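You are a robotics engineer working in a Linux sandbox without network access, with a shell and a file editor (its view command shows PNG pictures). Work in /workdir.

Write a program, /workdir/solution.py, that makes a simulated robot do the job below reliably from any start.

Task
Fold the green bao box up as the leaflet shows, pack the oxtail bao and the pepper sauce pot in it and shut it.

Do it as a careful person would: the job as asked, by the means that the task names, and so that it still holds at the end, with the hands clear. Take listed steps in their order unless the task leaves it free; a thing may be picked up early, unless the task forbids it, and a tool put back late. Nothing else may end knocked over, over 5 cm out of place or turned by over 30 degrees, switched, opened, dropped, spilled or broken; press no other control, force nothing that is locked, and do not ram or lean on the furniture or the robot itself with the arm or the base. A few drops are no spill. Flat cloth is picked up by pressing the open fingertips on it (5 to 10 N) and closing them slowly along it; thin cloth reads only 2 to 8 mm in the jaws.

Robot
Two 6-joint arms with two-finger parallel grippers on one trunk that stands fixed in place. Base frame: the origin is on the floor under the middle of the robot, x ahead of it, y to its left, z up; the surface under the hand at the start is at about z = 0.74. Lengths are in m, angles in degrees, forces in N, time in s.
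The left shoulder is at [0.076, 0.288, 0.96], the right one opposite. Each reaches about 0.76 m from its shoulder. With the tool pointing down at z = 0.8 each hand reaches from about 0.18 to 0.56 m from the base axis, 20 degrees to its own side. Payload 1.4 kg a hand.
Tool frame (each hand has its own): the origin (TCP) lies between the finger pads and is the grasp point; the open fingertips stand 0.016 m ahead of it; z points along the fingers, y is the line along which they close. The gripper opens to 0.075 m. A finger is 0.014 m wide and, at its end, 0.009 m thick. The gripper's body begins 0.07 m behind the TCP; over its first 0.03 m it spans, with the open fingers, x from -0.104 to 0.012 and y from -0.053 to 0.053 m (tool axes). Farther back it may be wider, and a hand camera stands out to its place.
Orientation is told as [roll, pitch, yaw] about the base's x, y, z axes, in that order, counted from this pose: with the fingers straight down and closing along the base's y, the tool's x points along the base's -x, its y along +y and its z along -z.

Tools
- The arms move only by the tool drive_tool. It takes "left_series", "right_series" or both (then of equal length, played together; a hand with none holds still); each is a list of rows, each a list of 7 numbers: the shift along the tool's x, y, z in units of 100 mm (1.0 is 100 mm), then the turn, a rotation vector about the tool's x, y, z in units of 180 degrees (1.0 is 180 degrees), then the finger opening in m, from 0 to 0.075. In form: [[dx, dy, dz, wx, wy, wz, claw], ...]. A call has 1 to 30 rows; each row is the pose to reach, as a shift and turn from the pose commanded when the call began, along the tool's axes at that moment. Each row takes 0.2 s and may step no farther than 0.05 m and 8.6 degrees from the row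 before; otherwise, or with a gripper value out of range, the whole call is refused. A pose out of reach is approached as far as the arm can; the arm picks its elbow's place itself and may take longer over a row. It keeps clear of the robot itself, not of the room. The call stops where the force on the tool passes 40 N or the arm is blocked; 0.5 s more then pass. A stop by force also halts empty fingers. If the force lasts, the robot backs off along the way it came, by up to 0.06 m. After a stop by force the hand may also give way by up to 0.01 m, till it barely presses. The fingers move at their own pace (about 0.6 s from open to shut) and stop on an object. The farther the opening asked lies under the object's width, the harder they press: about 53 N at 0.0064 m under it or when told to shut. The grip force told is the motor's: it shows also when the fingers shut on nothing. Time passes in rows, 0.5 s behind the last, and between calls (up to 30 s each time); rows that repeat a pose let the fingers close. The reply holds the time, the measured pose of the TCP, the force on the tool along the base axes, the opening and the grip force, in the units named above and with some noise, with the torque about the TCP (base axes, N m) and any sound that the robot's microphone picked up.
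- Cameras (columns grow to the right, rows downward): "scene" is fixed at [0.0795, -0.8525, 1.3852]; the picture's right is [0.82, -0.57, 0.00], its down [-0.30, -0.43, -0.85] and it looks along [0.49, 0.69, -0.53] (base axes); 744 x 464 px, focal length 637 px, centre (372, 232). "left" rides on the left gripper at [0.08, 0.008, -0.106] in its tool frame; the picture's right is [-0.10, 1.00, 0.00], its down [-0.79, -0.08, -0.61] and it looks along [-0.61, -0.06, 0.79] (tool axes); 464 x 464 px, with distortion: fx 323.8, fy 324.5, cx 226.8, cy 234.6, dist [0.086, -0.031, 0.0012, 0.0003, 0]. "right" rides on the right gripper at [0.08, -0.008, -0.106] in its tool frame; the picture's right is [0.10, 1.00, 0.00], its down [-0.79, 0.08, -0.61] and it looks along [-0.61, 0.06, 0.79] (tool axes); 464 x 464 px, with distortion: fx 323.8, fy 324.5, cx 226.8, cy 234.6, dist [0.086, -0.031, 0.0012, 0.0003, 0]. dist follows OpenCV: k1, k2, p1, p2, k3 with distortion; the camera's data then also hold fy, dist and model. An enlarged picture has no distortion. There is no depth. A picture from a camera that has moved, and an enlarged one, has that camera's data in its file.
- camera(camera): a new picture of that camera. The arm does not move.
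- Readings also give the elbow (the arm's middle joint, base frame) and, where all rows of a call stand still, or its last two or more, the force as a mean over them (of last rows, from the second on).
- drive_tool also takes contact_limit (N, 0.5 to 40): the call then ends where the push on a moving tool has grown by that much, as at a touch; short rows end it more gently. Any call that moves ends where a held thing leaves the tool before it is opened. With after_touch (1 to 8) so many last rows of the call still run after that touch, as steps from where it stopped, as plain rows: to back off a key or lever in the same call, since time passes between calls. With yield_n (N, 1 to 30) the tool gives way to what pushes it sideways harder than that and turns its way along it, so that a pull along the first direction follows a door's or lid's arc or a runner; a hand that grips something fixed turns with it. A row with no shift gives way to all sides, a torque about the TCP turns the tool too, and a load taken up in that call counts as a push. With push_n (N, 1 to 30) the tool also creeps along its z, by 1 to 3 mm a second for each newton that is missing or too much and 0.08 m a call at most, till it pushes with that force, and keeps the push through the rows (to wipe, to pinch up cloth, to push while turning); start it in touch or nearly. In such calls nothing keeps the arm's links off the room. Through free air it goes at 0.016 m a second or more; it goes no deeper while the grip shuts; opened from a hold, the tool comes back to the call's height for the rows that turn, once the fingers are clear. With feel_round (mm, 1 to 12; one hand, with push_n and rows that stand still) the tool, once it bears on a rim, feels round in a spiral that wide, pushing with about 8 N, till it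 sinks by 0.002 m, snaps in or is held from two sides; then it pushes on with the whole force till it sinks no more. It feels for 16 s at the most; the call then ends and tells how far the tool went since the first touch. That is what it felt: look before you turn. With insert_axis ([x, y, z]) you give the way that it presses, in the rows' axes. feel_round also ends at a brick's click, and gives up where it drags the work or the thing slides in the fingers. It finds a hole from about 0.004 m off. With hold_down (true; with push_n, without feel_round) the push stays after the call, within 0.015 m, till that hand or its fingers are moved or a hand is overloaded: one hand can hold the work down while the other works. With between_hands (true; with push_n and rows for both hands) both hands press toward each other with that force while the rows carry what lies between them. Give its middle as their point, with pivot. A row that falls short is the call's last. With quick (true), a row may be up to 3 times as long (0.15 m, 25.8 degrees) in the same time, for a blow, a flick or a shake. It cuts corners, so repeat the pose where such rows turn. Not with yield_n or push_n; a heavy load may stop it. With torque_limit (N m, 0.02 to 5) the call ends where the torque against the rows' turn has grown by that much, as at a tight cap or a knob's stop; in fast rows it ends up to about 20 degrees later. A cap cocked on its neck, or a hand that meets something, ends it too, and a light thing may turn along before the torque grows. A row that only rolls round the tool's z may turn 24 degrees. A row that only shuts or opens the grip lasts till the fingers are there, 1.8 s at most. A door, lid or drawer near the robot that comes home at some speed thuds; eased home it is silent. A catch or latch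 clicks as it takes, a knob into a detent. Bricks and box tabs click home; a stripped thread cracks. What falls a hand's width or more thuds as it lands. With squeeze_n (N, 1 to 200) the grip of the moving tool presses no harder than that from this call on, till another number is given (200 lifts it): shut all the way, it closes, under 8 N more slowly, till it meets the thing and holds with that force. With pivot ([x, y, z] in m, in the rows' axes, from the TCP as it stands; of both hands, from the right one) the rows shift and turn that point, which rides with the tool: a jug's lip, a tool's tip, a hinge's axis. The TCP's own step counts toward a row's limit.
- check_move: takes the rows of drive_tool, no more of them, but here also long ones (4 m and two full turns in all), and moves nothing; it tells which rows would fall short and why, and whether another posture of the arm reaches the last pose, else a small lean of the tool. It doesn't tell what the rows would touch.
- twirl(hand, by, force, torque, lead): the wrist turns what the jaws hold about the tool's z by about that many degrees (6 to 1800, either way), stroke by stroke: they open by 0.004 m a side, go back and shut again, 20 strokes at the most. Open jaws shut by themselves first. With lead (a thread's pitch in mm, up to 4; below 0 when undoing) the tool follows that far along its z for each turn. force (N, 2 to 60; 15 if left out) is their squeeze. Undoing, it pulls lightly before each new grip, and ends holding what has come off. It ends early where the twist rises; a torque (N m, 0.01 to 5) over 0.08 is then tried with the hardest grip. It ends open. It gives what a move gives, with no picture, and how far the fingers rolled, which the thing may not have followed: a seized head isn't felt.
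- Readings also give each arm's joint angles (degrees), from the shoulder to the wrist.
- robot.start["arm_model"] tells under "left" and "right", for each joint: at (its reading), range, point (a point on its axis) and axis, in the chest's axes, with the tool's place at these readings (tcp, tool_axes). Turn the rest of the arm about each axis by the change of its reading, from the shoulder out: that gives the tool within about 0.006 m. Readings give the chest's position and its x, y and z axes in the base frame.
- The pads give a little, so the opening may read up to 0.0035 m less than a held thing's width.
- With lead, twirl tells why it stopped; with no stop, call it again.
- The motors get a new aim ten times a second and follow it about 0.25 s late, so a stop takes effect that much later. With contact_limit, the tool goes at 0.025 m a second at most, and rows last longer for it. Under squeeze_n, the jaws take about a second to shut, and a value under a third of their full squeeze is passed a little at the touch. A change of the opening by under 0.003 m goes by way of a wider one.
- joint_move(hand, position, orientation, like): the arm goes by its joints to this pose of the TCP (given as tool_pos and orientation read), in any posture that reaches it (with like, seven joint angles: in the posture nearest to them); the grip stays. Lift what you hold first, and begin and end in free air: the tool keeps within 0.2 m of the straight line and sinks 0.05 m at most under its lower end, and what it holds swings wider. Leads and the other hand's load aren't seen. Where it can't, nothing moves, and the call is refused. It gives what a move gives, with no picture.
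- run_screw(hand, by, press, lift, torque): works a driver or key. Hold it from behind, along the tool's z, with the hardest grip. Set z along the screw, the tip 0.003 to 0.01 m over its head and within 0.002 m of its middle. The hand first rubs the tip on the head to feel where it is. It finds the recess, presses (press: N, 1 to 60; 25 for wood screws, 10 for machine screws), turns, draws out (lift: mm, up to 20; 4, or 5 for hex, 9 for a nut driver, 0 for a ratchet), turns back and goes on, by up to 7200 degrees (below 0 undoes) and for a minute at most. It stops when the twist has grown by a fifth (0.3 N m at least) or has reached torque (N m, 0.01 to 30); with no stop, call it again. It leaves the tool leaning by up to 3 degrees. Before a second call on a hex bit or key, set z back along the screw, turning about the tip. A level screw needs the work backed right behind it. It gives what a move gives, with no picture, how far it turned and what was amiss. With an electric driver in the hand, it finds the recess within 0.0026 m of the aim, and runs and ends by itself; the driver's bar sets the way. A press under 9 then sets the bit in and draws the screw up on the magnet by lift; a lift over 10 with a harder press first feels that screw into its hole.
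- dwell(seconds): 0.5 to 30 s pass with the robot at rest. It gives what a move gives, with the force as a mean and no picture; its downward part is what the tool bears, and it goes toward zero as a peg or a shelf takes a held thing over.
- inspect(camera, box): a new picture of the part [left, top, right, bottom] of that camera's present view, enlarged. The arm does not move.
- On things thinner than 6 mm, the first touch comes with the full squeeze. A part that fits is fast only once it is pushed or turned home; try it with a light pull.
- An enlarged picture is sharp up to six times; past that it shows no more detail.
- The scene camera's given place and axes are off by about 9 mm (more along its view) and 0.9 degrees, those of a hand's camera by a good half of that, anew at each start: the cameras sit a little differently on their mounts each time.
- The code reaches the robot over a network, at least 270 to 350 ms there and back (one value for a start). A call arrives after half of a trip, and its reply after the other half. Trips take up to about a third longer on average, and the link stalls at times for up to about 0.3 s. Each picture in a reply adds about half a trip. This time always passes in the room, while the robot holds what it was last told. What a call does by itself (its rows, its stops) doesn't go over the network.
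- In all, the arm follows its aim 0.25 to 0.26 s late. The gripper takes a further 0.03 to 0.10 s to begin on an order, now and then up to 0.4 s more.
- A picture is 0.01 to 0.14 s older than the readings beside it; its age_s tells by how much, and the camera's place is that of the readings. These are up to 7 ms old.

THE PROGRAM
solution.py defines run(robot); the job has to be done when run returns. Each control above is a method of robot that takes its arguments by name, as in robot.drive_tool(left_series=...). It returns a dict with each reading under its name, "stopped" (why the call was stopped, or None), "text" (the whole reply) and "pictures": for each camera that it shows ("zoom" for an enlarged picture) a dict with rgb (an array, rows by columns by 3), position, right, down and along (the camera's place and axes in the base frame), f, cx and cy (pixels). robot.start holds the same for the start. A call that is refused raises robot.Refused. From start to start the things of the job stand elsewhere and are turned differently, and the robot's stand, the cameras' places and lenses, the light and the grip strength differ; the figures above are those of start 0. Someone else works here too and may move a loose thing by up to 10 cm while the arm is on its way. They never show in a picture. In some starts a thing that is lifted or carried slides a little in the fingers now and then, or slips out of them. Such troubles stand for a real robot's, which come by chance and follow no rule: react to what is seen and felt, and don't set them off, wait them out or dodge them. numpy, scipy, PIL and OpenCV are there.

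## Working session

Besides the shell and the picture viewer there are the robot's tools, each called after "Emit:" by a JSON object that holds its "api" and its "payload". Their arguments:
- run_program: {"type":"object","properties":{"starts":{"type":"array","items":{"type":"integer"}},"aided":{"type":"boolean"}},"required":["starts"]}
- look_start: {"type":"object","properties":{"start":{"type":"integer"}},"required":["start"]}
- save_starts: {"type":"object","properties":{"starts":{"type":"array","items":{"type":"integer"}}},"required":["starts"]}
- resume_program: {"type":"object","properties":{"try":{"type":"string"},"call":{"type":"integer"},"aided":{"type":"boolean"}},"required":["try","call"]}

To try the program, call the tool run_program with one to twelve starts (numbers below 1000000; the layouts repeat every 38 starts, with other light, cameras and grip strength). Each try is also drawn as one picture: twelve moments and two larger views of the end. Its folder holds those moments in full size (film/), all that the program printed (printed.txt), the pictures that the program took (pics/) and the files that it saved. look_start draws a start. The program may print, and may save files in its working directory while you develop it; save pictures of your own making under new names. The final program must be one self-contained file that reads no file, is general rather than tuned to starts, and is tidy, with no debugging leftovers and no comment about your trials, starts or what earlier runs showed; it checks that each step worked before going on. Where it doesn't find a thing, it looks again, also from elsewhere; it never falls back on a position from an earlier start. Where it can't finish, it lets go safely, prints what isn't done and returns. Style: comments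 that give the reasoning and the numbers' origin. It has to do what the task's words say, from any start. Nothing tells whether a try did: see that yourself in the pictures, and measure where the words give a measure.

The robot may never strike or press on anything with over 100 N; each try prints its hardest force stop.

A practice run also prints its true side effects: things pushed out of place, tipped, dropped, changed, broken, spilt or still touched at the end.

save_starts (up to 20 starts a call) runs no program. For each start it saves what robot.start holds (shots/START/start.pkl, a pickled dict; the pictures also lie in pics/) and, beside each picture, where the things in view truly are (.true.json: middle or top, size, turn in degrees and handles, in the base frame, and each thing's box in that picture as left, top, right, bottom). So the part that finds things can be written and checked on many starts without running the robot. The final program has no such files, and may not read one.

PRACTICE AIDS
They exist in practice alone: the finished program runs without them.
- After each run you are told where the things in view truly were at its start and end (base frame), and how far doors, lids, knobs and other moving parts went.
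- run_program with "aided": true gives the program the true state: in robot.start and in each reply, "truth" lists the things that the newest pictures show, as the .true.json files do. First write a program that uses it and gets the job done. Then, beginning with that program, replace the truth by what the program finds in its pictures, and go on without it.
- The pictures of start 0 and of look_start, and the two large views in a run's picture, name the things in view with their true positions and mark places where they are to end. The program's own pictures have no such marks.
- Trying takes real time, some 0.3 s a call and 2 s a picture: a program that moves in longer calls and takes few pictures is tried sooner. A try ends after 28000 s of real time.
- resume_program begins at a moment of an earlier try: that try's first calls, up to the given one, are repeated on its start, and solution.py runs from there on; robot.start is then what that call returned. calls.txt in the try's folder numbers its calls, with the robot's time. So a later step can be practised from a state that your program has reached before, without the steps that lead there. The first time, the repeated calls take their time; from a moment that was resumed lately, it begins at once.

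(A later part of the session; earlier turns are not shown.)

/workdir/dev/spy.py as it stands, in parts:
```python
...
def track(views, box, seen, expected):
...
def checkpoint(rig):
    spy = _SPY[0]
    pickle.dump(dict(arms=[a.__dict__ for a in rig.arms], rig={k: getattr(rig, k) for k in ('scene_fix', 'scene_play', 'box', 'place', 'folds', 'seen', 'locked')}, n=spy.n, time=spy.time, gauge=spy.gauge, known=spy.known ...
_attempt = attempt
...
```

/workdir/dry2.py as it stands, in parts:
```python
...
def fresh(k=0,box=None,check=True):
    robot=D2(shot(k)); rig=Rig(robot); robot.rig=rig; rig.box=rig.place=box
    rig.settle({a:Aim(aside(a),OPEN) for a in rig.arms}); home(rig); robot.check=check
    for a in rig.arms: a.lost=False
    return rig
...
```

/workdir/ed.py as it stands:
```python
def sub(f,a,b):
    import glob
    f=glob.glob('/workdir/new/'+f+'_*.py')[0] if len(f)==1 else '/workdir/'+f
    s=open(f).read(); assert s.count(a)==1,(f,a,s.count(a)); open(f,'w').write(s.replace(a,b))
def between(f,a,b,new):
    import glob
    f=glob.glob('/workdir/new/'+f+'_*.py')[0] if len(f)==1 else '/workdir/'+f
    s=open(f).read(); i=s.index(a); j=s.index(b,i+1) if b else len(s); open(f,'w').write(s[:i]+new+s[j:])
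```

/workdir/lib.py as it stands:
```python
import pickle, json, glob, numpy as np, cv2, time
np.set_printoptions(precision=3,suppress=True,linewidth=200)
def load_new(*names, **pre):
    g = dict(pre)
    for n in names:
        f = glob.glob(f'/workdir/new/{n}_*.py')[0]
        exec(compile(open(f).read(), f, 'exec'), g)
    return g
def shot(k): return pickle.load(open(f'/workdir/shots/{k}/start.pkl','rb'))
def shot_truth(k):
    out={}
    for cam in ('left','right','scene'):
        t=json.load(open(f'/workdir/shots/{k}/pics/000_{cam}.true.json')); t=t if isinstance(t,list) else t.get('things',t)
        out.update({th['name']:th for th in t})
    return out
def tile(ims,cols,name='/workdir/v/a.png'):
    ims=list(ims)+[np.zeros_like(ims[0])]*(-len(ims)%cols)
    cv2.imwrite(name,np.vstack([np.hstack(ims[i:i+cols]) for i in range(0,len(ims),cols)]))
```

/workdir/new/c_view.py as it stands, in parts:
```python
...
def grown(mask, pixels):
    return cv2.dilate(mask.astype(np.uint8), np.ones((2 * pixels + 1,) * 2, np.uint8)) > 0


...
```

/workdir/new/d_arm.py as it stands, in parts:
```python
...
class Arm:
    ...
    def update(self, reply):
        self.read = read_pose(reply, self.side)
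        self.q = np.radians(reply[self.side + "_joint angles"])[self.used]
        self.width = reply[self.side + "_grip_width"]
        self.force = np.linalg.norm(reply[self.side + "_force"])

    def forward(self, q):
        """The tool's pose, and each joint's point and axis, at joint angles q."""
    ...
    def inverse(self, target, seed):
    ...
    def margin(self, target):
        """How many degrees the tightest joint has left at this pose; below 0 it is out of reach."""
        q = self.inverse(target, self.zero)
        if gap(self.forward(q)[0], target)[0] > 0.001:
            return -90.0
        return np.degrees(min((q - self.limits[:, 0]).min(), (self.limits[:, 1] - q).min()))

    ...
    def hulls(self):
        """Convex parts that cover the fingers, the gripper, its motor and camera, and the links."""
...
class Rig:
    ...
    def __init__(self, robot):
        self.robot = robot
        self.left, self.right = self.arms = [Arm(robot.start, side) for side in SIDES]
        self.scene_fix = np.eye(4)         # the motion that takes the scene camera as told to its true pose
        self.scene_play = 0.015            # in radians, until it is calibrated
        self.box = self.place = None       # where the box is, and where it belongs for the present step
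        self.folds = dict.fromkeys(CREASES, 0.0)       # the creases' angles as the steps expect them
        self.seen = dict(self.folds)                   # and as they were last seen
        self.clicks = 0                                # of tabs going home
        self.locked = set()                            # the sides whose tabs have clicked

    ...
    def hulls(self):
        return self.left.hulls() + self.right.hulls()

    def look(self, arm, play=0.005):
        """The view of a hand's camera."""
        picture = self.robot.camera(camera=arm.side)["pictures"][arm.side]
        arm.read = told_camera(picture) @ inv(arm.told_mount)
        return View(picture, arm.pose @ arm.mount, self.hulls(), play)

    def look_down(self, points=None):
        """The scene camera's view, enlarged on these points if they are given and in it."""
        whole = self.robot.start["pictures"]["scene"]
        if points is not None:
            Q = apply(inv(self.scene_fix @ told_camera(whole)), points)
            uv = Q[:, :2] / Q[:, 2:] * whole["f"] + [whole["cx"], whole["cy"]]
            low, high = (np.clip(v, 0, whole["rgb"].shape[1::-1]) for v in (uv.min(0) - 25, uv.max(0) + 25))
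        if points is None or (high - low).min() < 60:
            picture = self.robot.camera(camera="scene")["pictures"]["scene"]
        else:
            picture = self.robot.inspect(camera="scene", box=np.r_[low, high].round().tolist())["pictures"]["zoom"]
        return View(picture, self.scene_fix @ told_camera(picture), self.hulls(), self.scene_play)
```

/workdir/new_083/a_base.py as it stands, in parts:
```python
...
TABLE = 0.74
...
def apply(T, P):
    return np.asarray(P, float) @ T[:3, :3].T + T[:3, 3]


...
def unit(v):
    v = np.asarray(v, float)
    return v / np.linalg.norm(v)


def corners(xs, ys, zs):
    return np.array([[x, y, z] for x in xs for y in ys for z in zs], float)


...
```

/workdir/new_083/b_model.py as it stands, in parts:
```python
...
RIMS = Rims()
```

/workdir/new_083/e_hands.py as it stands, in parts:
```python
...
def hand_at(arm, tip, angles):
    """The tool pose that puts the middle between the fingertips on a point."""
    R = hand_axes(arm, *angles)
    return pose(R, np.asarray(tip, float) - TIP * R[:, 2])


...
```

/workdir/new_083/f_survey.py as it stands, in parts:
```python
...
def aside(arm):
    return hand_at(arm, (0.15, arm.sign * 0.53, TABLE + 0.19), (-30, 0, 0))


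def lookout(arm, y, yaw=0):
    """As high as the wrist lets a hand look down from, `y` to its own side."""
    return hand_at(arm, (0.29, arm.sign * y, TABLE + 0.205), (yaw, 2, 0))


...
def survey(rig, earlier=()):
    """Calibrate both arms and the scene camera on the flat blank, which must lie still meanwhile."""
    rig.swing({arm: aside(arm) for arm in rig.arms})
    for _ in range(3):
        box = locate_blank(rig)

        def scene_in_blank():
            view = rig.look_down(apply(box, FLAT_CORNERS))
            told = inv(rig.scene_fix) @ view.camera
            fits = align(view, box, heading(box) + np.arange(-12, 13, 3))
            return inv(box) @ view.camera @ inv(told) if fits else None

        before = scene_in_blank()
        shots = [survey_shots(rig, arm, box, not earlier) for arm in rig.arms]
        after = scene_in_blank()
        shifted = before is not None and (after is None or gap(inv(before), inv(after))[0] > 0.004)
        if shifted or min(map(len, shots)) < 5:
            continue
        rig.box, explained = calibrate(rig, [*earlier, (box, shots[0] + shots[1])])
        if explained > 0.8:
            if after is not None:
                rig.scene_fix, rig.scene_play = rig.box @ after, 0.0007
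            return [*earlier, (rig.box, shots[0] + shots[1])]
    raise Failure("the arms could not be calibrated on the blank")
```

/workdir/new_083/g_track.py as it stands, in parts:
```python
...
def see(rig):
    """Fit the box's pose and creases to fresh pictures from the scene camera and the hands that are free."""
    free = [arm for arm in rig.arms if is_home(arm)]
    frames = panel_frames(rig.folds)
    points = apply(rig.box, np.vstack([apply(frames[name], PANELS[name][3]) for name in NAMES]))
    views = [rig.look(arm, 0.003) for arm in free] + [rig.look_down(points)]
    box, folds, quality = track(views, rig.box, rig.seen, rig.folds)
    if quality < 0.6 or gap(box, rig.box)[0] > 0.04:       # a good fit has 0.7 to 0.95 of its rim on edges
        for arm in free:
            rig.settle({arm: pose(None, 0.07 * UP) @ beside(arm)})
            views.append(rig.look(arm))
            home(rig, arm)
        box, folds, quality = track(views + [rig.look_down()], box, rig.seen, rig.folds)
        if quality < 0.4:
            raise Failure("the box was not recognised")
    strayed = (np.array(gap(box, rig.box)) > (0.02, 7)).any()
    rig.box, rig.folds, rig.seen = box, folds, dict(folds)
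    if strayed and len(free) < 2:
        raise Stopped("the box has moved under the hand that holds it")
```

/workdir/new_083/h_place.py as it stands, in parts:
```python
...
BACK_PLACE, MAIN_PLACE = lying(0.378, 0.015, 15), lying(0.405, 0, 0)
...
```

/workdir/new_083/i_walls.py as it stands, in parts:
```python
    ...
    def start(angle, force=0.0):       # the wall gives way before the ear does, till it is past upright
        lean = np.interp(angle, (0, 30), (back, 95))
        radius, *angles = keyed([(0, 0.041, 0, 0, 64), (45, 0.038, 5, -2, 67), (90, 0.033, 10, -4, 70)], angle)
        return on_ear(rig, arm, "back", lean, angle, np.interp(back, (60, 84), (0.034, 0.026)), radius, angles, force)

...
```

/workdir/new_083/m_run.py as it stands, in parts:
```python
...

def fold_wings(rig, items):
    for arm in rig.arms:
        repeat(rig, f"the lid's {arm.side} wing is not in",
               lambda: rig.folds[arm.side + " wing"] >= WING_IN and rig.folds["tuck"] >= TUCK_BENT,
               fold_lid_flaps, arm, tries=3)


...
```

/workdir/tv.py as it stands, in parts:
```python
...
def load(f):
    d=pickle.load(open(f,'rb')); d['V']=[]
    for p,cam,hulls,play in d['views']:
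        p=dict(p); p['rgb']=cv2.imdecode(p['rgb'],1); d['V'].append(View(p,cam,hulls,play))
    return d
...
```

View /workdir/v/a.png

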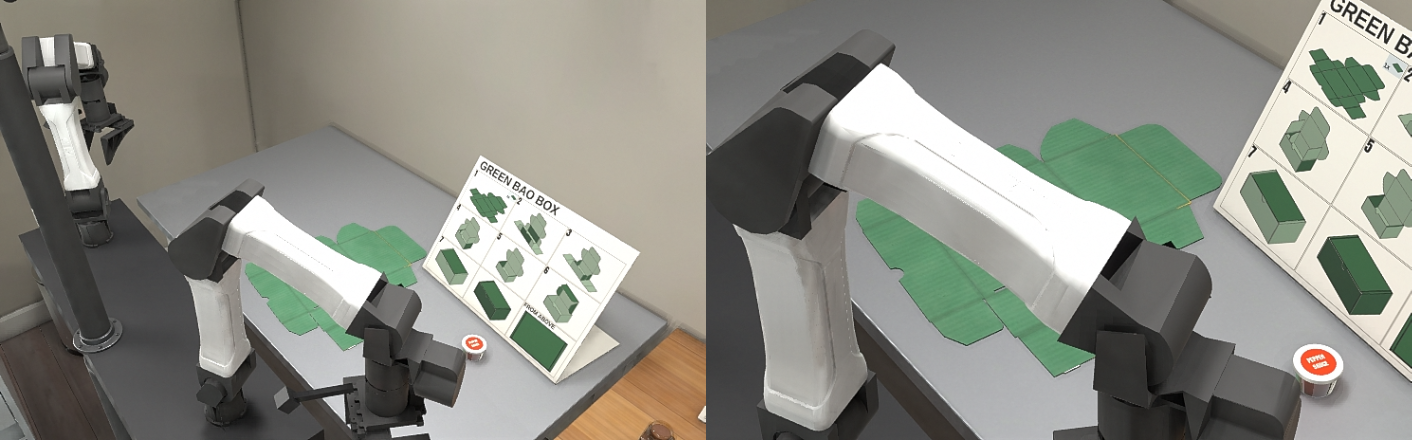

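```bash
cd /workdir; cat > t_aside.py <<'E'
from dry2 import *
import json,cv2
rig=fresh(0,MAIN_PLACE,False)
cams={}
for r in sorted(glob.glob('runs/0[5-9]*_*'))+sorted(glob.glob('shots/*')):
    try: d=json.load(open(r+'/pics/000_scene.json'))
    except Exception: continue
    cams[tuple(np.round(d['position'],2))]=d
print(len(cams),np.degrees(rig.right.limits).round())
extra=[(-0.15,0.92,1.69),(0.08,0.85,1.39),(-0.3,-0.8,1.5),(-0.3,-0.5,1.8),(0.4,-1.0,1.5),(-0.1,-0.7,1.4),(-0.25,-1.0,1.5)]
def hidden(arm,T,eye,box):
    arm.q=arm.inverse(T,arm.zero); arm.read=arm.forward(arm.q)[0]
    P=apply(box,RIMS.point[RIMS.outline]); z=unit(box[:3,3]-eye); x=unit(np.cross(z,[1,0,0.01])); R=np.array([x,np.cross(z,x),z])
    uv=lambda Q:((Q-eye)@R.T)[:,:2]/((Q-eye)@R.T)[:,2:]*500+500
    m=np.zeros((1000,1000),np.uint8)
    for h in arm.hulls(): cv2.fillConvexPoly(m,cv2.convexHull(uv(h).astype(np.int32)),1)
    m=grown(m,7); u=uv(P).astype(int); return m[u[:,1],u[:,0]].mean()
C=[((0.15,0.53,0.19),(-30,0,0)),((0.0,0.53,0.19),(-70,0,0)),((-0.08,0.5,0.19),(-90,0,0)),((0.42,0.52,0.16),(0,0,0)),((0.3,0.55,0.16),(-20,0,0))]
for p,a in C:
    T=hand_at(rig.right,(p[0],-p[1],TABLE+p[2]),a); print(p,a,round(rig.right.margin(T)),np.degrees(rig.right.inverse(T,rig.right.zero)).round(),np.vstack(rig.right.hulls()).min(0).round(2) if hidden(rig.right,T,np.array([0,0,2.]),BACK_PLACE)>=0 else 0)
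for e in list(cams)+extra:
    h=[[hidden(arm,hand_at(arm,(p[0],arm.sign*p[1],TABLE+p[2]),a),np.array(e),BACK_PLACE) for p,a in C] for arm in rig.arms]
    if max(h[0][0],h[1][0])>0.02: print(np.array(e),np.round(h,2).tolist())
E
python3 t_aside.py
```

```text
36 [[-148.  173.]
 [ -88.  118.]
 [   2.  175.]
 [ -88.   88.]
 [   2.  178.]
 [-118.  118.]]
(0.15, 0.53, 0.19) (-30, 0, 0) 20 [-63.   3. 109.  68.  90. -33.] [-0.01 -0.64  0.9 ]
(0.0, 0.53, 0.19) (-70, 0, 0) 20 [-99.   1. 111.  68.  90. -29.] [-0.07 -0.67  0.9 ]
(-0.08, 0.5, 0.19) (-90, 0, 0) 20 [-120.    3.  110.   68.   90.  -30.] [-0.16 -0.63  0.9 ]
(0.42, 0.52, 0.16) (0, 0, 0) 9 [-29.  45.  56.  79.  90. -29.] [ 0.02 -0.6   0.9 ]
(0.3, 0.55, 0.16) (-20, 0, 0) 21 [-43.  26.  86.  67.  90. -23.] [ 0.02 -0.65  0.9 ]
[ 0.07 -1.1   1.59] [[0.0, 0.0, 0.0, 0.0, 0.0], [0.55, 0.0, 0.0, 0.84, 0.96]]
[ 0.23 -0.76  1.5 ] [[0.0, 0.0, 0.0, 0.0, 0.0], [0.1, 0.0, 0.0, 1.0, 0.69]]
[-0.15 -0.92  1.69] [[0.0, 0.0, 0.0, 0.0, 0.0], [0.92, 0.41, 0.27, 0.67, 0.9]]
[ 0.17 -0.72  1.43] [[0.0, 0.0, 0.0, 0.0, 0.0], [0.41, 0.0, 0.0, 1.0, 1.0]]
[ 0.08 -0.85  1.39] [[0.0, 0.0, 0.0, 0.0, 0.0], [0.95, 0.0, 0.0, 0.73, 0.83]]
[-0.15  0.92  1.69] [[1.0, 0.39, 0.23, 0.7, 0.9], [0.0, 0.0, 0.0, 0.0, 0.0]]
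[0.08 0.85 1.39] [[0.82, 0.0, 0.0, 0.65, 0.77], [0.0, 0.0, 0.0, 0.0, 0.0]]
[-0.3 -0.8  1.5] [[0.0, 0.0, 0.0, 0.0, 0.0], [0.7, 0.91, 0.9, 0.48, 0.61]]
[-0.3 -0.5  1.8] [[0.0, 0.0, 0.0, 0.0, 0.0], [0.33, 0.32, 0.28, 0.04, 0.09]]
[-0.1 -0.7  1.4] [[0.0, 0.0, 0.0, 0.0, 0.0], [0.88, 1.0, 0.38, 0.6, 0.73]]
[-0.25 -1.    1.5 ] [[0.0, 0.0, 0.0, 0.0, 0.0], [1.0, 0.81, 0.32, 0.58, 0.7]]
```

```bash
cd /workdir; grep " lt=" runs/084_start55/log.txt | grep -v "== " | tail -5 | cut -c1-200; grep -n "aside" new/*.py; grep -n "def corners" -A4 new/a_base.py; cat new/j_sides.py
```

```text
#349 lock_side:1479 L [32, 85, 17] F [0, -1, 2] w23.5 lbe=90 lt=32 li=133
#350 lock_side:1481 L [33, 89, 16] F [-1, 0, 1] w6.1 lt=54 li=126
#351 lock_side:1489 L [30, 90, 10] F [-3, 1, 20] w6.2 lt=58 li=122
#352 lock_side:1489 L [28, 91, 6] F [-3, 1, 25] w6.2 lt=88 li=93
#401 leave_ears:1404 L [-32, 90, 119] F [0, 0, -2] w49.6 lt=86 box(420,3,1.7)
new/f_survey.py:10:def aside(arm):
new/f_survey.py:99:            rig.swing({arm: aside(arm)})
new/f_survey.py:124:    rig.swing({arm: aside(arm)})
new/f_survey.py:130:    rig.swing({arm: aside(arm) for arm in rig.arms})
95:def corners(xs, ys, zs):
96-    return np.array([[x, y, z] for x in xs for y in ys for z in zs], float)
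97-
98-
99-def steps(a, b, size=9):
# ---------------------------------------------------------------- side walls

# The inner finger's way with the inner wall, over the ears and down: outward, height, opening, pitch, roll.
ROLL_PATH = [(0.230, 0.050, 0, -20, 25), (0.180, 0.040, 0, -20, 30), (0.151, 0.061, 0, -35, 25),
             (0.127, 0.078, 0.02, -40, 25), (0.098, 0.086, 0.04, -40, 25), (0.071, 0.084, 0.042, -40, 22),
             (0.046, 0.076, 0.044, -40, 15), (0.042, 0.055, 0.044, -40, 8), (0.046, 0.032, 0.040, -40, 3)]
# A wall that has been rolled before keeps its curl and is pushed up by the outer finger instead, while
# the inner one passes over it: the wall's angle, distance from its crease, opening, the hand's lean.
AGAIN_PATH = [(22, 0.13, OPEN, 50), (30, 0.055, OPEN, 55), (50, 0.05, OPEN, 50), (70, 0.05, OPEN, 40),
              (90, 0.05, 0.052, 32)]


def rolling(rig, arm, *keys):
    return [touch(rig, arm, [0.008, arm.sign * y, z], [0, -arm.sign, 0], (0, pitch, roll),
                  width=width, finger=-arm.sign) for y, z, width, pitch, roll in keys]


def behind_outer(rig, arm, angle, radius, width, lean):
    name = arm.side + " outer"
    point = apply(panel_frames({name: angle})[name], [0.008, arm.sign * (0.0907 + radius), -CARD / 2])
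    R = rx(-arm.sign * lean) @ hand_axes(arm, 0, -40, 0)
    return Aim(rig.box @ pose(R, point - R @ [0, arm.sign * width / 2, TIP]), width)


def over_ears(rig, arm, z, width, force=0, x=0.012):
    """The aim that has the fingers astride both ears of a side, or its finished wall."""
    return Aim(rig.box @ hand_at(arm, (x, arm.sign * 0.0886, z), (0, -37, 0)), width, -force * UP, (HALF, 0, TIP))


def leave_ears(rig, arm):
    rig.move({arm: [over_ears(rig, arm, *key) for key in (
        (0.007, 0.0), *[(0.007, 0.016)] * 4, (0.025, 0.05), (0.025, 0.05), (0.08, 0.05, 0, -0.005), (0.12, 0.05, 0, -0.03))]},
        squeeze_n=FULL)


def raise_side(rig, arm):
    """Bend the inner wall up, pinch it, and stand the flap upright once, while the ears can still give way."""
    names = [arm.side + part for part in (" outer", " top", " inner")]
    first, top, inner = (rig.folds[name] for name in names)
    if first + top + inner < 20:
        hook(rig, arm, np.array([0, arm.sign * 0.160, 0]), (0, arm.sign, 0), 0.0674, 75, (0, -5, -6), 4)
        rig.folds.update(zip(names, (0, 7, 26)))
        return rig.move({arm: rolling(rig, arm, (0.24, 0.09, 0.0, -20, 25))})

    def aim(outer, grip=None, out=0.052):
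        bent = min(inner + 5, max(103, first + top + inner + 5) - outer - top)      # keeps off the other hand
        frame = panel_frames(dict(zip(names, (outer, top, bent))))[names[2]]
        twist = np.interp(outer + top + inner, (30, 90), (-10, -36))                # and off the lid
        return Aim(rig.box @ frame @ pose(hand_axes(arm, twist, 0, 90), (-0.01, arm.sign * (0.1625 + out), 0)), grip)

    rig.settle({arm: [aim(first + 10, 0.03, 0.12), aim(first, 0.024, 0.095)]}, squeeze_n=FULL)
    rig.move({arm: aim(first)}, step=0.012)
    rig.move({arm: aim(first, 0.0)}, hold=5, squeeze_n=35)
    check_pinch(arm)
    rig.move({arm: [aim(angle) for angle in steps(first, 88)]}, step=0.015, hold=4)
    rig.move({arm: [aim(angle) for angle in steps(88, 50, 15)]})
    rig.move({arm: [aim(50, 0.03)] * 4 + [aim(50, out=0.1)]}, squeeze_n=FULL)
    rig.folds[names[0]] = 38


def erect_back(rig, arm, holder):
    """Hold the back wall at about 87 degrees while the holder shuts on its ears, which locks both walls.

    The inner wall can't close over the ears of a wall under 84 degrees, and lands on the top of one
    over 90. That is finer than the arm can aim, so the wall is let back from where it stops: at
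    91.5 degrees its ears meet the floor.
    """
    def aim(angle, y=0.082, force=0):
        return press(rig, arm, {"back": angle}, "lid", (0.156, arm.sign * y), (-6, 0, 68), push=(-force, 0, 0))

    first = min(rig.folds["back"], 70) - 12
    rig.settle({arm: [aim(80, 0.19), aim(first, 0.17)]})
    rig.move({arm: [aim(first)] + [aim(angle, force=1) for angle in steps(first, 87)]}, hold=1)
    slack = np.interp(rig.folds[arm.side + " wing"], (-10, 0), (0.015, 0.009))       # a wing bent back bears too
    rig.move({arm: moved(rig, arm, Aim(arm.pose), slack, 0, 0)}, hold=1)
    rig.move({holder: over_ears(rig, holder, 0.005, 0.0, 15)}, hold=3)
    rig.folds["back"] = 87
    rig.move({arm: [aim(72), aim(72, 0.18)]})


def roll_side(rig, arm):
    """Roll the inner wall over the ears and down into the box."""
    if rig.folds[arm.side + " top"] + rig.folds[arm.side + " inner"] < 70:
        start, path = rolling(rig, arm, *ROLL_PATH[:2]), rolling(rig, arm, *ROLL_PATH[2:])
    else:
        aims = [behind_outer(rig, arm, *key) for key in AGAIN_PATH]
        start, path = aims[:2], aims[2:] + rolling(rig, arm, *ROLL_PATH[-2:])
    rig.settle({arm: start})
    rig.move({arm: path}, step=0.012, hold=1)
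    if gap(arm.pose, path[-1].target)[0] > 0.025:
        raise Stopped("the side wall is stuck")


def lock_side(rig, arm):
    """Shut the fingers lightly on both walls, and press their top with the palm till both tabs click.

    The palm reaches the top only at a pitch near -48 degrees: steeper, the fingertips meet the floor,
    flatter, the camera meets the table. So the hand rocks about that pitch as it presses harder.
    """
    def astride(width, z, force=0, y=0.092, pitch=-48, x=0.035):
        tip = (x, arm.sign * (y - max(width, 0.007) / 2), z)
        return Aim(rig.box @ hand_at(arm, tip, (0, pitch, 0)), width, -force * UP, (0, 0, -0.078))

    rig.move({arm: astride(0.040, 0.025, 0, 0.100, -40, 0.008)}, step=0.01)
    rig.move({arm: astride(0.024, 0.025, 0, 0.092, -40, 0.008)}, hold=2)
    rig.move({arm: astride(0.024, 0.016, 0, 0.1005)}, step=0.01, hold=1)
    for squeeze in (6, 20):        # the tabs may scrape over the floor on their way to the slots
        rig.move({arm: astride(0.0, 0.016)}, hold=9, squeeze_n=squeeze)
        if arm.width < 0.0085:
            break
    if not 0.004 < arm.width < 0.0085:       # both walls with the ears between them read 6.3 mm
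        raise Stopped("the side wall does not close")
    rig.clicks = 0
    for force, pitch in ((20, -48), (27, -48), (28, -51), (28, -45), (32, -48), (36, -48)):
        if rig.clicks < 2 and arm.force < 33:
            rig.move({arm: astride(0.0, 0.012, force, pitch=pitch)}, step=0.008, hold=3, squeeze_n=6)
    if rig.clicks:
        rig.locked.add(arm.side)
    rig.move({arm: [astride(0.0, 0.014, 3), astride(0.03, 0.022, 0, 0.1035)]}, step=0.01, hold=2, squeeze_n=FULL)
    rig.folds.update({arm.side + part: 90 for part in (" outer", " top", " inner")})
    rig.move({arm: [over_ears(rig, arm, *key) for key in (
        (0.03, 0.04), (0.08, 0.05, 0, -0.005), (0.12, 0.05, 0, -0.03))]})


def go_astride(rig, arm):
    rig.settle({arm: [over_ears(rig, arm, 0.12, 0.06, 0, -0.03), over_ears(rig, arm, 0.08, 0.06, 0, -0.005)]})
    rig.move({arm: over_ears(rig, arm, 0.025, 0.06)}, step=0.015)


def fold_side(rig, arm):
    """One side wall, while the other hand stands on the floor astride the ears of the other side."""
    holder, outer = rig.other(arm), arm.side + " outer"
    go_astride(rig, holder)
    rig.move({holder: over_ears(rig, holder, 0.015, 0.014)}, step=0.015, hold=2)
    rig.move({holder: [over_ears(rig, holder, 0.003, 0.014), over_ears(rig, holder, 0.005, 0.014, 15)]},
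             step=0.01, hold=1)
    see(rig)
    for _ in range(3):
        if rig.folds[outer] < 28:
            raise_side(rig, arm)
            home(rig, arm)
            see(rig)
    if rig.folds[outer] >= 28:
        if holder.side in rig.locked:       # that side holds the back wall upright
            rig.move({holder: over_ears(rig, holder, 0.005, 0.0, 15)}, hold=5, squeeze_n=15)
        else:
            erect_back(rig, arm, holder)
            home(rig, arm)
        see(rig)
        if rig.folds[outer] > 80:           # the tabs sit in their slots, though not yet home
            go_astride(rig, arm)
        else:
            roll_side(rig, arm)
        lock_side(rig, arm)
        home(rig, arm)
    leave_ears(rig, holder)
```

```bash
cd /workdir; cp -r new new_084; python3 - <<'E'
from ed import *
between('f','def aside(arm):','def lookout(','''def aside(rig, arm):
    """A pose out at the arm's side: farther back only if the arm would else be in the scene camera's way."""
    middle = corners(np.linspace(0.25, 0.65, 7), np.linspace(-0.2, 0.25, 7), [TABLE])
    sights = np.linspace(middle, rig.robot.start["pictures"]["scene"]["position"], 60)

    def hidden(T):
        joints = np.r_[arm.forward(arm.inverse(T, arm.zero))[1], [T[:3, 3]]]
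        links = np.linspace(joints[:-1], joints[1:], 8).reshape(-1, 3)
        return max(np.mean(cKDTree(links).query(sights)[0].min(0) < 0.07), 0.15)

    return min((hand_at(arm, (x, arm.sign * y, TABLE + 0.19), (yaw, 0, 0))
                for x, y, yaw in ((0.15, 0.53, -30), (0.0, 0.53, -70), (-0.08, 0.5, -90))), key=hidden)


''')
s=open('new/f_survey.py').read().replace('aside(arm)','aside(rig, arm)'); open('new/f_survey.py','w').write(s)
sub('f','rig.scene_fix, rig.scene_play = rig.box @ after, 0.0007','rig.scene_fix, rig.scene_known = rig.box @ after, True')
sub('d','self.scene_play = 0.015            # in radians, until it is calibrated','self.scene_known = False           # whether that has been measured')
sub('d','self.hulls(), self.scene_play)','self.hulls(), 0.0007)')
sub('g','''    views = [rig.look(arm, 0.003) for arm in free] + [rig.look_down(points)]
''','''    views = [rig.look(arm, 0.003) for arm in free]
    if rig.scene_known:        # as told, it is centimetres off at the table and would only mislead
        views.append(rig.look_down(points))
''')
sub('g','''        box, folds, quality = track(views + [rig.look_down()], box, rig.seen, rig.folds)
''','''        if rig.scene_known:
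            views.append(rig.look_down())
        box, folds, quality = track(views, box, rig.seen, rig.folds)
''')
sub('m','''def fold_wings(rig, items):
''','''def fold_wings(rig, items):
    rig.folds.update(lid=0, tuck=0)       # no step has bent them yet, and the looks so far hardly showed them
    see(rig)
''')
s=open('dev/spy.py').read().replace("'scene_play'","'scene_known'"); open('dev/spy.py','w').write(s)
E
grep -n "scene_play" *.py new/*.py dev/*.py | grep -v "^solution"; cat > t_aside2.py <<'E'
from dry2 import *
import json
rig=fresh(0,MAIN_PLACE,False)
cams={}
for r in sorted(glob.glob('runs/0[5-9]*_*'))+sorted(glob.glob('shots/*')):
    try: d=json.load(open(r+'/pics/000_scene.json'))
    except Exception: continue
    cams[tuple(np.round(d['position'],2))]=d
for e in list(cams)+[(-0.15,0.92,1.69),(0.08,0.85,1.39),(-0.3,-0.8,1.5),(-0.3,-0.5,1.8),(0.4,-1.0,1.5),(-0.1,-0.7,1.4),(-0.25,-1.0,1.5)]:
    rig.robot.start['pictures']['scene']['position']=list(e); x=[round(aside(rig,a)[0,3],2) for a in rig.arms]
    if x!=[0.15,0.15]: print(np.array(e),x)
E
python3 t_aside2.py
```

```text
Traceback (most recent call last):
  File "/workdir/t_aside2.py", line 3, in <module>
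    rig=fresh(0,MAIN_PLACE,False)
  File "/workdir/dry2.py", line 48, in fresh
    rig.settle({a:Aim(aside(a),OPEN) for a in rig.arms}); home(rig); robot.check=check
                      ~~~~~^^^
TypeError: aside() missing 1 required positional argument: 'arm'
```

```bash
cd /workdir && ls && wc -l new/*.py && sed -n 40,55p dry2.py && cat t_aside2.py && cat new/f_survey.py
```

```text
body.py
brief.py
build.py
clear.py
dev
dry.py
dry1.py
dry2.py
e1.py
e2.py
e3.py
ed.py
errmodel.py
fitcal.py
geo1.py
jumps.py
lag.py
layouts.py
lib.py
mk.py
new
new_080
new_081
new_082
new_083
new_084
offline.py
pics
plan1.py
plan2.py
plan3.py
plan4.py
plan5.py
plan6.py
plan7.py
plan8.py
plan9.py
reach.py
rect.py
runs
shots
show.sh
solution.py
src
src_074
start0
sum.sh
t1.py
t_again.py
t_aside.py
t_aside2.py
t_lid.py
t_opt.py
t_over.py
t_over2.py
t_pack.py
tables.py
tchroma.py
te.py
ti.py
ti2.py
tile.py
tips.py
tp.py
tq.py
tshow.py
tv.py
tvi.py
v
  106 new/a_base.py
   99 new/b_model.py
  144 new/c_view.py
  255 new/d_arm.py
   65 new/e_hands.py
  161 new/f_survey.py
  213 new/g_track.py
  129 new/h_place.py
  197 new/i_walls.py
  156 new/j_sides.py
  175 new/k_items.py
  117 new/l_lid.py
   82 new/m_run.py
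 1899 total
        if 'lock_side' in s.where():
            for k in s.moving: r[k+'_grip_width']=max(s.w[k],0.0063)
            if kw.get('squeeze_n')==6 and len(kw[s.moving[0]+'_series'])<10: r['heard']='click'
        return r
    def check_move(s,**k): return {'text':''}
    held={}; transit=False
def fresh(k=0,box=None,check=True):
    robot=D2(shot(k)); rig=Rig(robot); robot.rig=rig; rig.box=rig.place=box
    rig.settle({a:Aim(aside(a),OPEN) for a in rig.arms}); home(rig); robot.check=check
    for a in rig.arms: a.lost=False
    return rig
def nosee(rig): rig.seen=dict(rig.folds)
G['see']=nosee
_settle=Rig.settle
def settle(self,paths,**o): self.robot.transit=True; self.move(paths,hold=1,**o); self.robot.transit=False
Rig.settle=settle
from dry2 import *
import json
rig=fresh(0,MAIN_PLACE,False)
cams={}
for r in sorted(glob.glob('runs/0[5-9]*_*'))+sorted(glob.glob('shots/*')):
    try: d=json.load(open(r+'/pics/000_scene.json'))
    except Exception: continue
    cams[tuple(np.round(d['position'],2))]=d
for e in list(cams)+[(-0.15,0.92,1.69),(0.08,0.85,1.39),(-0.3,-0.8,1.5),(-0.3,-0.5,1.8),(0.4,-1.0,1.5),(-0.1,-0.7,1.4),(-0.25,-1.0,1.5)]:
    rig.robot.start['pictures']['scene']['position']=list(e); x=[round(aside(rig,a)[0,3],2) for a in rig.arms]
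    if x!=[0.15,0.15]: print(np.array(e),x)
# ---------------------------------------------------------------- calibration on the flat blank

# Fingertip places round the blank's middle (x, outward, height) and angles, like those of the work.
SURVEY = [(-0.03, 0.10, 0.12, 0, 0, 15), (-0.03, 0.06, 0.11, 50, 0, 0), (-0.01, 0.07, 0.09, 90, -15, -10),
          (0.03, 0.05, 0.10, 90, -20, 25), (-0.03, 0.0, 0.10, 40, -15, 25), (-0.03, 0.02, 0.10, 0, -25, 0),
          (0.01, 0.02, 0.12, 0, -5, 40), (-0.03, 0.10, 0.10, -45, 0, 0), (0.03, 0.10, 0.08, 0, 10, 20)]
FLAT_CORNERS = corners((-0.125, 0.295), (-0.23, 0.23), [0])


def aside(rig, arm):
    """A pose out at the arm's side: farther back only if the arm would else be in the scene camera's way."""
    middle = corners(np.linspace(0.25, 0.65, 7), np.linspace(-0.2, 0.25, 7), [TABLE])
    sights = np.linspace(middle, rig.robot.start["pictures"]["scene"]["position"], 60)

    def hidden(T):
        joints = np.r_[arm.forward(arm.inverse(T, arm.zero))[1], [T[:3, 3]]]
        links = np.linspace(joints[:-1], joints[1:], 8).reshape(-1, 3)
        return max(np.mean(cKDTree(links).query(sights)[0].min(0) < 0.07), 0.15)

    return min((hand_at(arm, (x, arm.sign * y, TABLE + 0.19), (yaw, 0, 0))
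                for x, y, yaw in ((0.15, 0.53, -30), (0.0, 0.53, -70), (-0.08, 0.5, -90))), key=hidden)


def lookout(arm, y, yaw=0):
    """As high as the wrist lets a hand look down from, `y` to its own side."""
    return hand_at(arm, (0.29, arm.sign * y, TABLE + 0.205), (yaw, 2, 0))


def find_tip(light, guess):
    """The pixel of a fingertip's end, in a picture in which the finger is the darkest thing."""
    x0, y0 = np.round(guess).astype(int) - 36
    patch = cv2.resize(light[y0:y0 + 72, x0:x0 + 72], None, fx=4, fy=4, interpolation=cv2.INTER_CUBIC)
    level = 0.5 * (np.percentile(patch, 4) + np.percentile(patch[:100], 20))
    labels = cv2.connectedComponents((patch < level).astype(np.uint8))[1]
    foot = labels[-1][labels[-1] > 0]
    if not len(foot):
        return np.full(2, np.nan)
    rows, columns = np.nonzero(labels == np.bincount(foot).argmax())
    top = rows.min()
    if top == 0:
        return np.full(2, np.nan)
    return np.array([x0 + (columns[np.abs(rows - top - 10) <= 4].mean() + 0.5) / 4, y0 + top / 4]) - 0.5


class Shot:
    """A hand's picture of the flat blank: the camera's pose in the blank's frame, and the arm's readings."""

    def __init__(self, arm, view, box, weight):
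        self.arm, self.view, self.camera, self.weight = arm, view, inv(box) @ view.camera, weight
        self.q, self.width, self.loads = arm.q, arm.width, arm.loads(arm.q)
        self.tool = inv(arm.forward(arm.q)[0]) @ arm.read


def calibrate(rig, surveys):
    """Fit the joints' errors, the cameras' mounts and the blank's places to [(blank's pose, shots), ...].

    Gives the last place of the blank and the share of its shots that the fit explains.
    """
    fingers = []
    for arm in rig.arms:
        own = [shot for _, shots in surveys for shot in shots if shot.arm is arm]
        if len(own) > 4:       # the fingers stand still in the pictures while all else moves
            ends = corners([0.006], np.array([-1, 1]) * (own[-1].width / 2 + 0.001), [0.0142])
            light = np.median([shot.view.light for shot in own], 0).astype(np.float32)
            tips = [find_tip(light, guess) for guess in own[0].view.pixels(ends, arm.told_mount)]
            fingers.append((arm, own[0].view, ends, np.array(tips)))
    # How far each unknown may be off: the mount, then each joint's offset, give and play.
    spread = np.r_[[0.005] * 3, [0.01] * 3, np.radians([0.7, 0.7, 0.7, 2, 1, 2]),
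                   np.radians([1e-3, 0.3, 1, 1, 1, 1e-3]), np.radians([1e-3, 0.3, 0.1, 0.25, 0.25, 0.25])]
    spread = np.r_[spread, spread, [0.02, 0.02, 0.05] * len(surveys)]

    def unpack(x):
        for arm, own in zip(rig.arms, x[:48].reshape(2, -1)):
            arm.mount, arm.error = arm.told_mount @ pose(rot(own[3:6]), own[:3]), own[6:].reshape(3, 6)
        return [lying(box[0, 3] + dx, box[1, 3] + dy, heading(box) + np.degrees(turn))
                for (box, _), (dx, dy, turn) in zip(surveys, x[48:].reshape(-1, 3))]

    def misses(x):
        places, result = unpack(x), [x / spread]
        for arm, view, ends, tips in fingers:
            result.append(np.nan_to_num(view.pixels(ends, arm.mount) - tips).ravel() / 0.4)
        for place, (_, shots) in zip(places, surveys):
            for shot in shots:
                T = shot.arm.forward(shot.q + (shot.arm.error * shot.loads).sum(0))[0] @ shot.tool
                shown = place @ shot.camera @ inv(shot.arm.mount)
                result.append(shot.weight * np.r_[(shown[:3, 3] - T[:3, 3]) / 0.0007,
                                                  rotvec(shown[:3, :3] @ T[:3, :3].T) / 0.003])
        return np.concatenate(result)

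    fit = least_squares(misses, np.zeros(len(spread)), x_scale=spread, loss="soft_l1", f_scale=2, max_nfev=8)
    fit = least_squares(misses, fit.x, x_scale=spread, loss="cauchy", f_scale=2.5, max_nfev=6)
    last = fit.fun[-6 * len(surveys[-1][1]):].reshape(-1, 6)
    return unpack(fit.x)[-1], np.mean(np.abs(last).max(1) < 6)


def align(view, box, turns):
    """Set a view's camera to the pose from which it sees the flat blank at `box`; tells whether that fits."""
    view.camera = box @ inv(find_blank(view, turns)[0]) @ view.camera
    return fit_camera(view, box) > 120        # of some 450 points on the outline


def locate_blank(rig):
    """The flat blank's pose to a few centimetres, from the scene camera or else from a hand's."""
    for arm in [None] + rig.arms:
        if arm:
            rig.swing({arm: lookout(arm, 0.06)})
        box, share = find_blank(rig.look(arm) if arm else rig.look_down(), range(-180, 180, 4))
        if arm:
            rig.swing({arm: aside(rig, arm)})
        if share > 0.7:
            return box
    raise Failure("the flat blank was not found")


def survey_shots(rig, arm, box, first):
    """One hand's shots of the flat blank. The first time, a shot from high up gives a rough calibration."""
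    shots = []
    middle = np.array([max(box[0, 3], 0.36), arm.sign * max(arm.sign * box[1, 3], -0.09), TABLE])      # in reach
    poses = [(hand_at(arm, middle + [x, arm.sign * y, z], angles), 1) for x, y, z, *angles in SURVEY]
    if first:
        rig.swing({arm: lookout(arm, max(arm.sign * box[1, 3] + 0.06, 0))})
        view = rig.look(arm)
        if align(view, box, heading(box) + np.arange(-12, 13, 3)):
            shots.append(Shot(arm, view, box, 1))
            box = calibrate(rig, [(box, shots)])[0]
    else:
        poses.append((beside(arm), 2))       # the box is looked at from there
    for target, weight in poses:
        if arm.margin(target) > 4:
            rig.swing({arm: target})
            view = rig.look(arm)
            if fit_camera(view, box) > 60:
                shots.append(Shot(arm, view, box, weight))
    rig.swing({arm: aside(rig, arm)})
    return shots


def survey(rig, earlier=()):
    """Calibrate both arms and the scene camera on the flat blank, which must lie still meanwhile."""
    rig.swing({arm: aside(rig, arm) for arm in rig.arms})
    for _ in range(3):
        box = locate_blank(rig)

        def scene_in_blank():
            view = rig.look_down(apply(box, FLAT_CORNERS))
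            told = inv(rig.scene_fix) @ view.camera
            fits = align(view, box, heading(box) + np.arange(-12, 13, 3))
            return inv(box) @ view.camera @ inv(told) if fits else None

        before = scene_in_blank()
        shots = [survey_shots(rig, arm, box, not earlier) for arm in rig.arms]
        after = scene_in_blank()
        shifted = before is not None and (after is None or gap(inv(before), inv(after))[0] > 0.004)
        if shifted or min(map(len, shots)) < 5:
            continue
        rig.box, explained = calibrate(rig, [*earlier, (box, shots[0] + shots[1])])
        if explained > 0.8:
            if after is not None:
                rig.scene_fix, rig.scene_known = rig.box @ after, True
            return [*earlier, (rig.box, shots[0] + shots[1])]
    raise Failure("the arms could not be calibrated on the blank")
```

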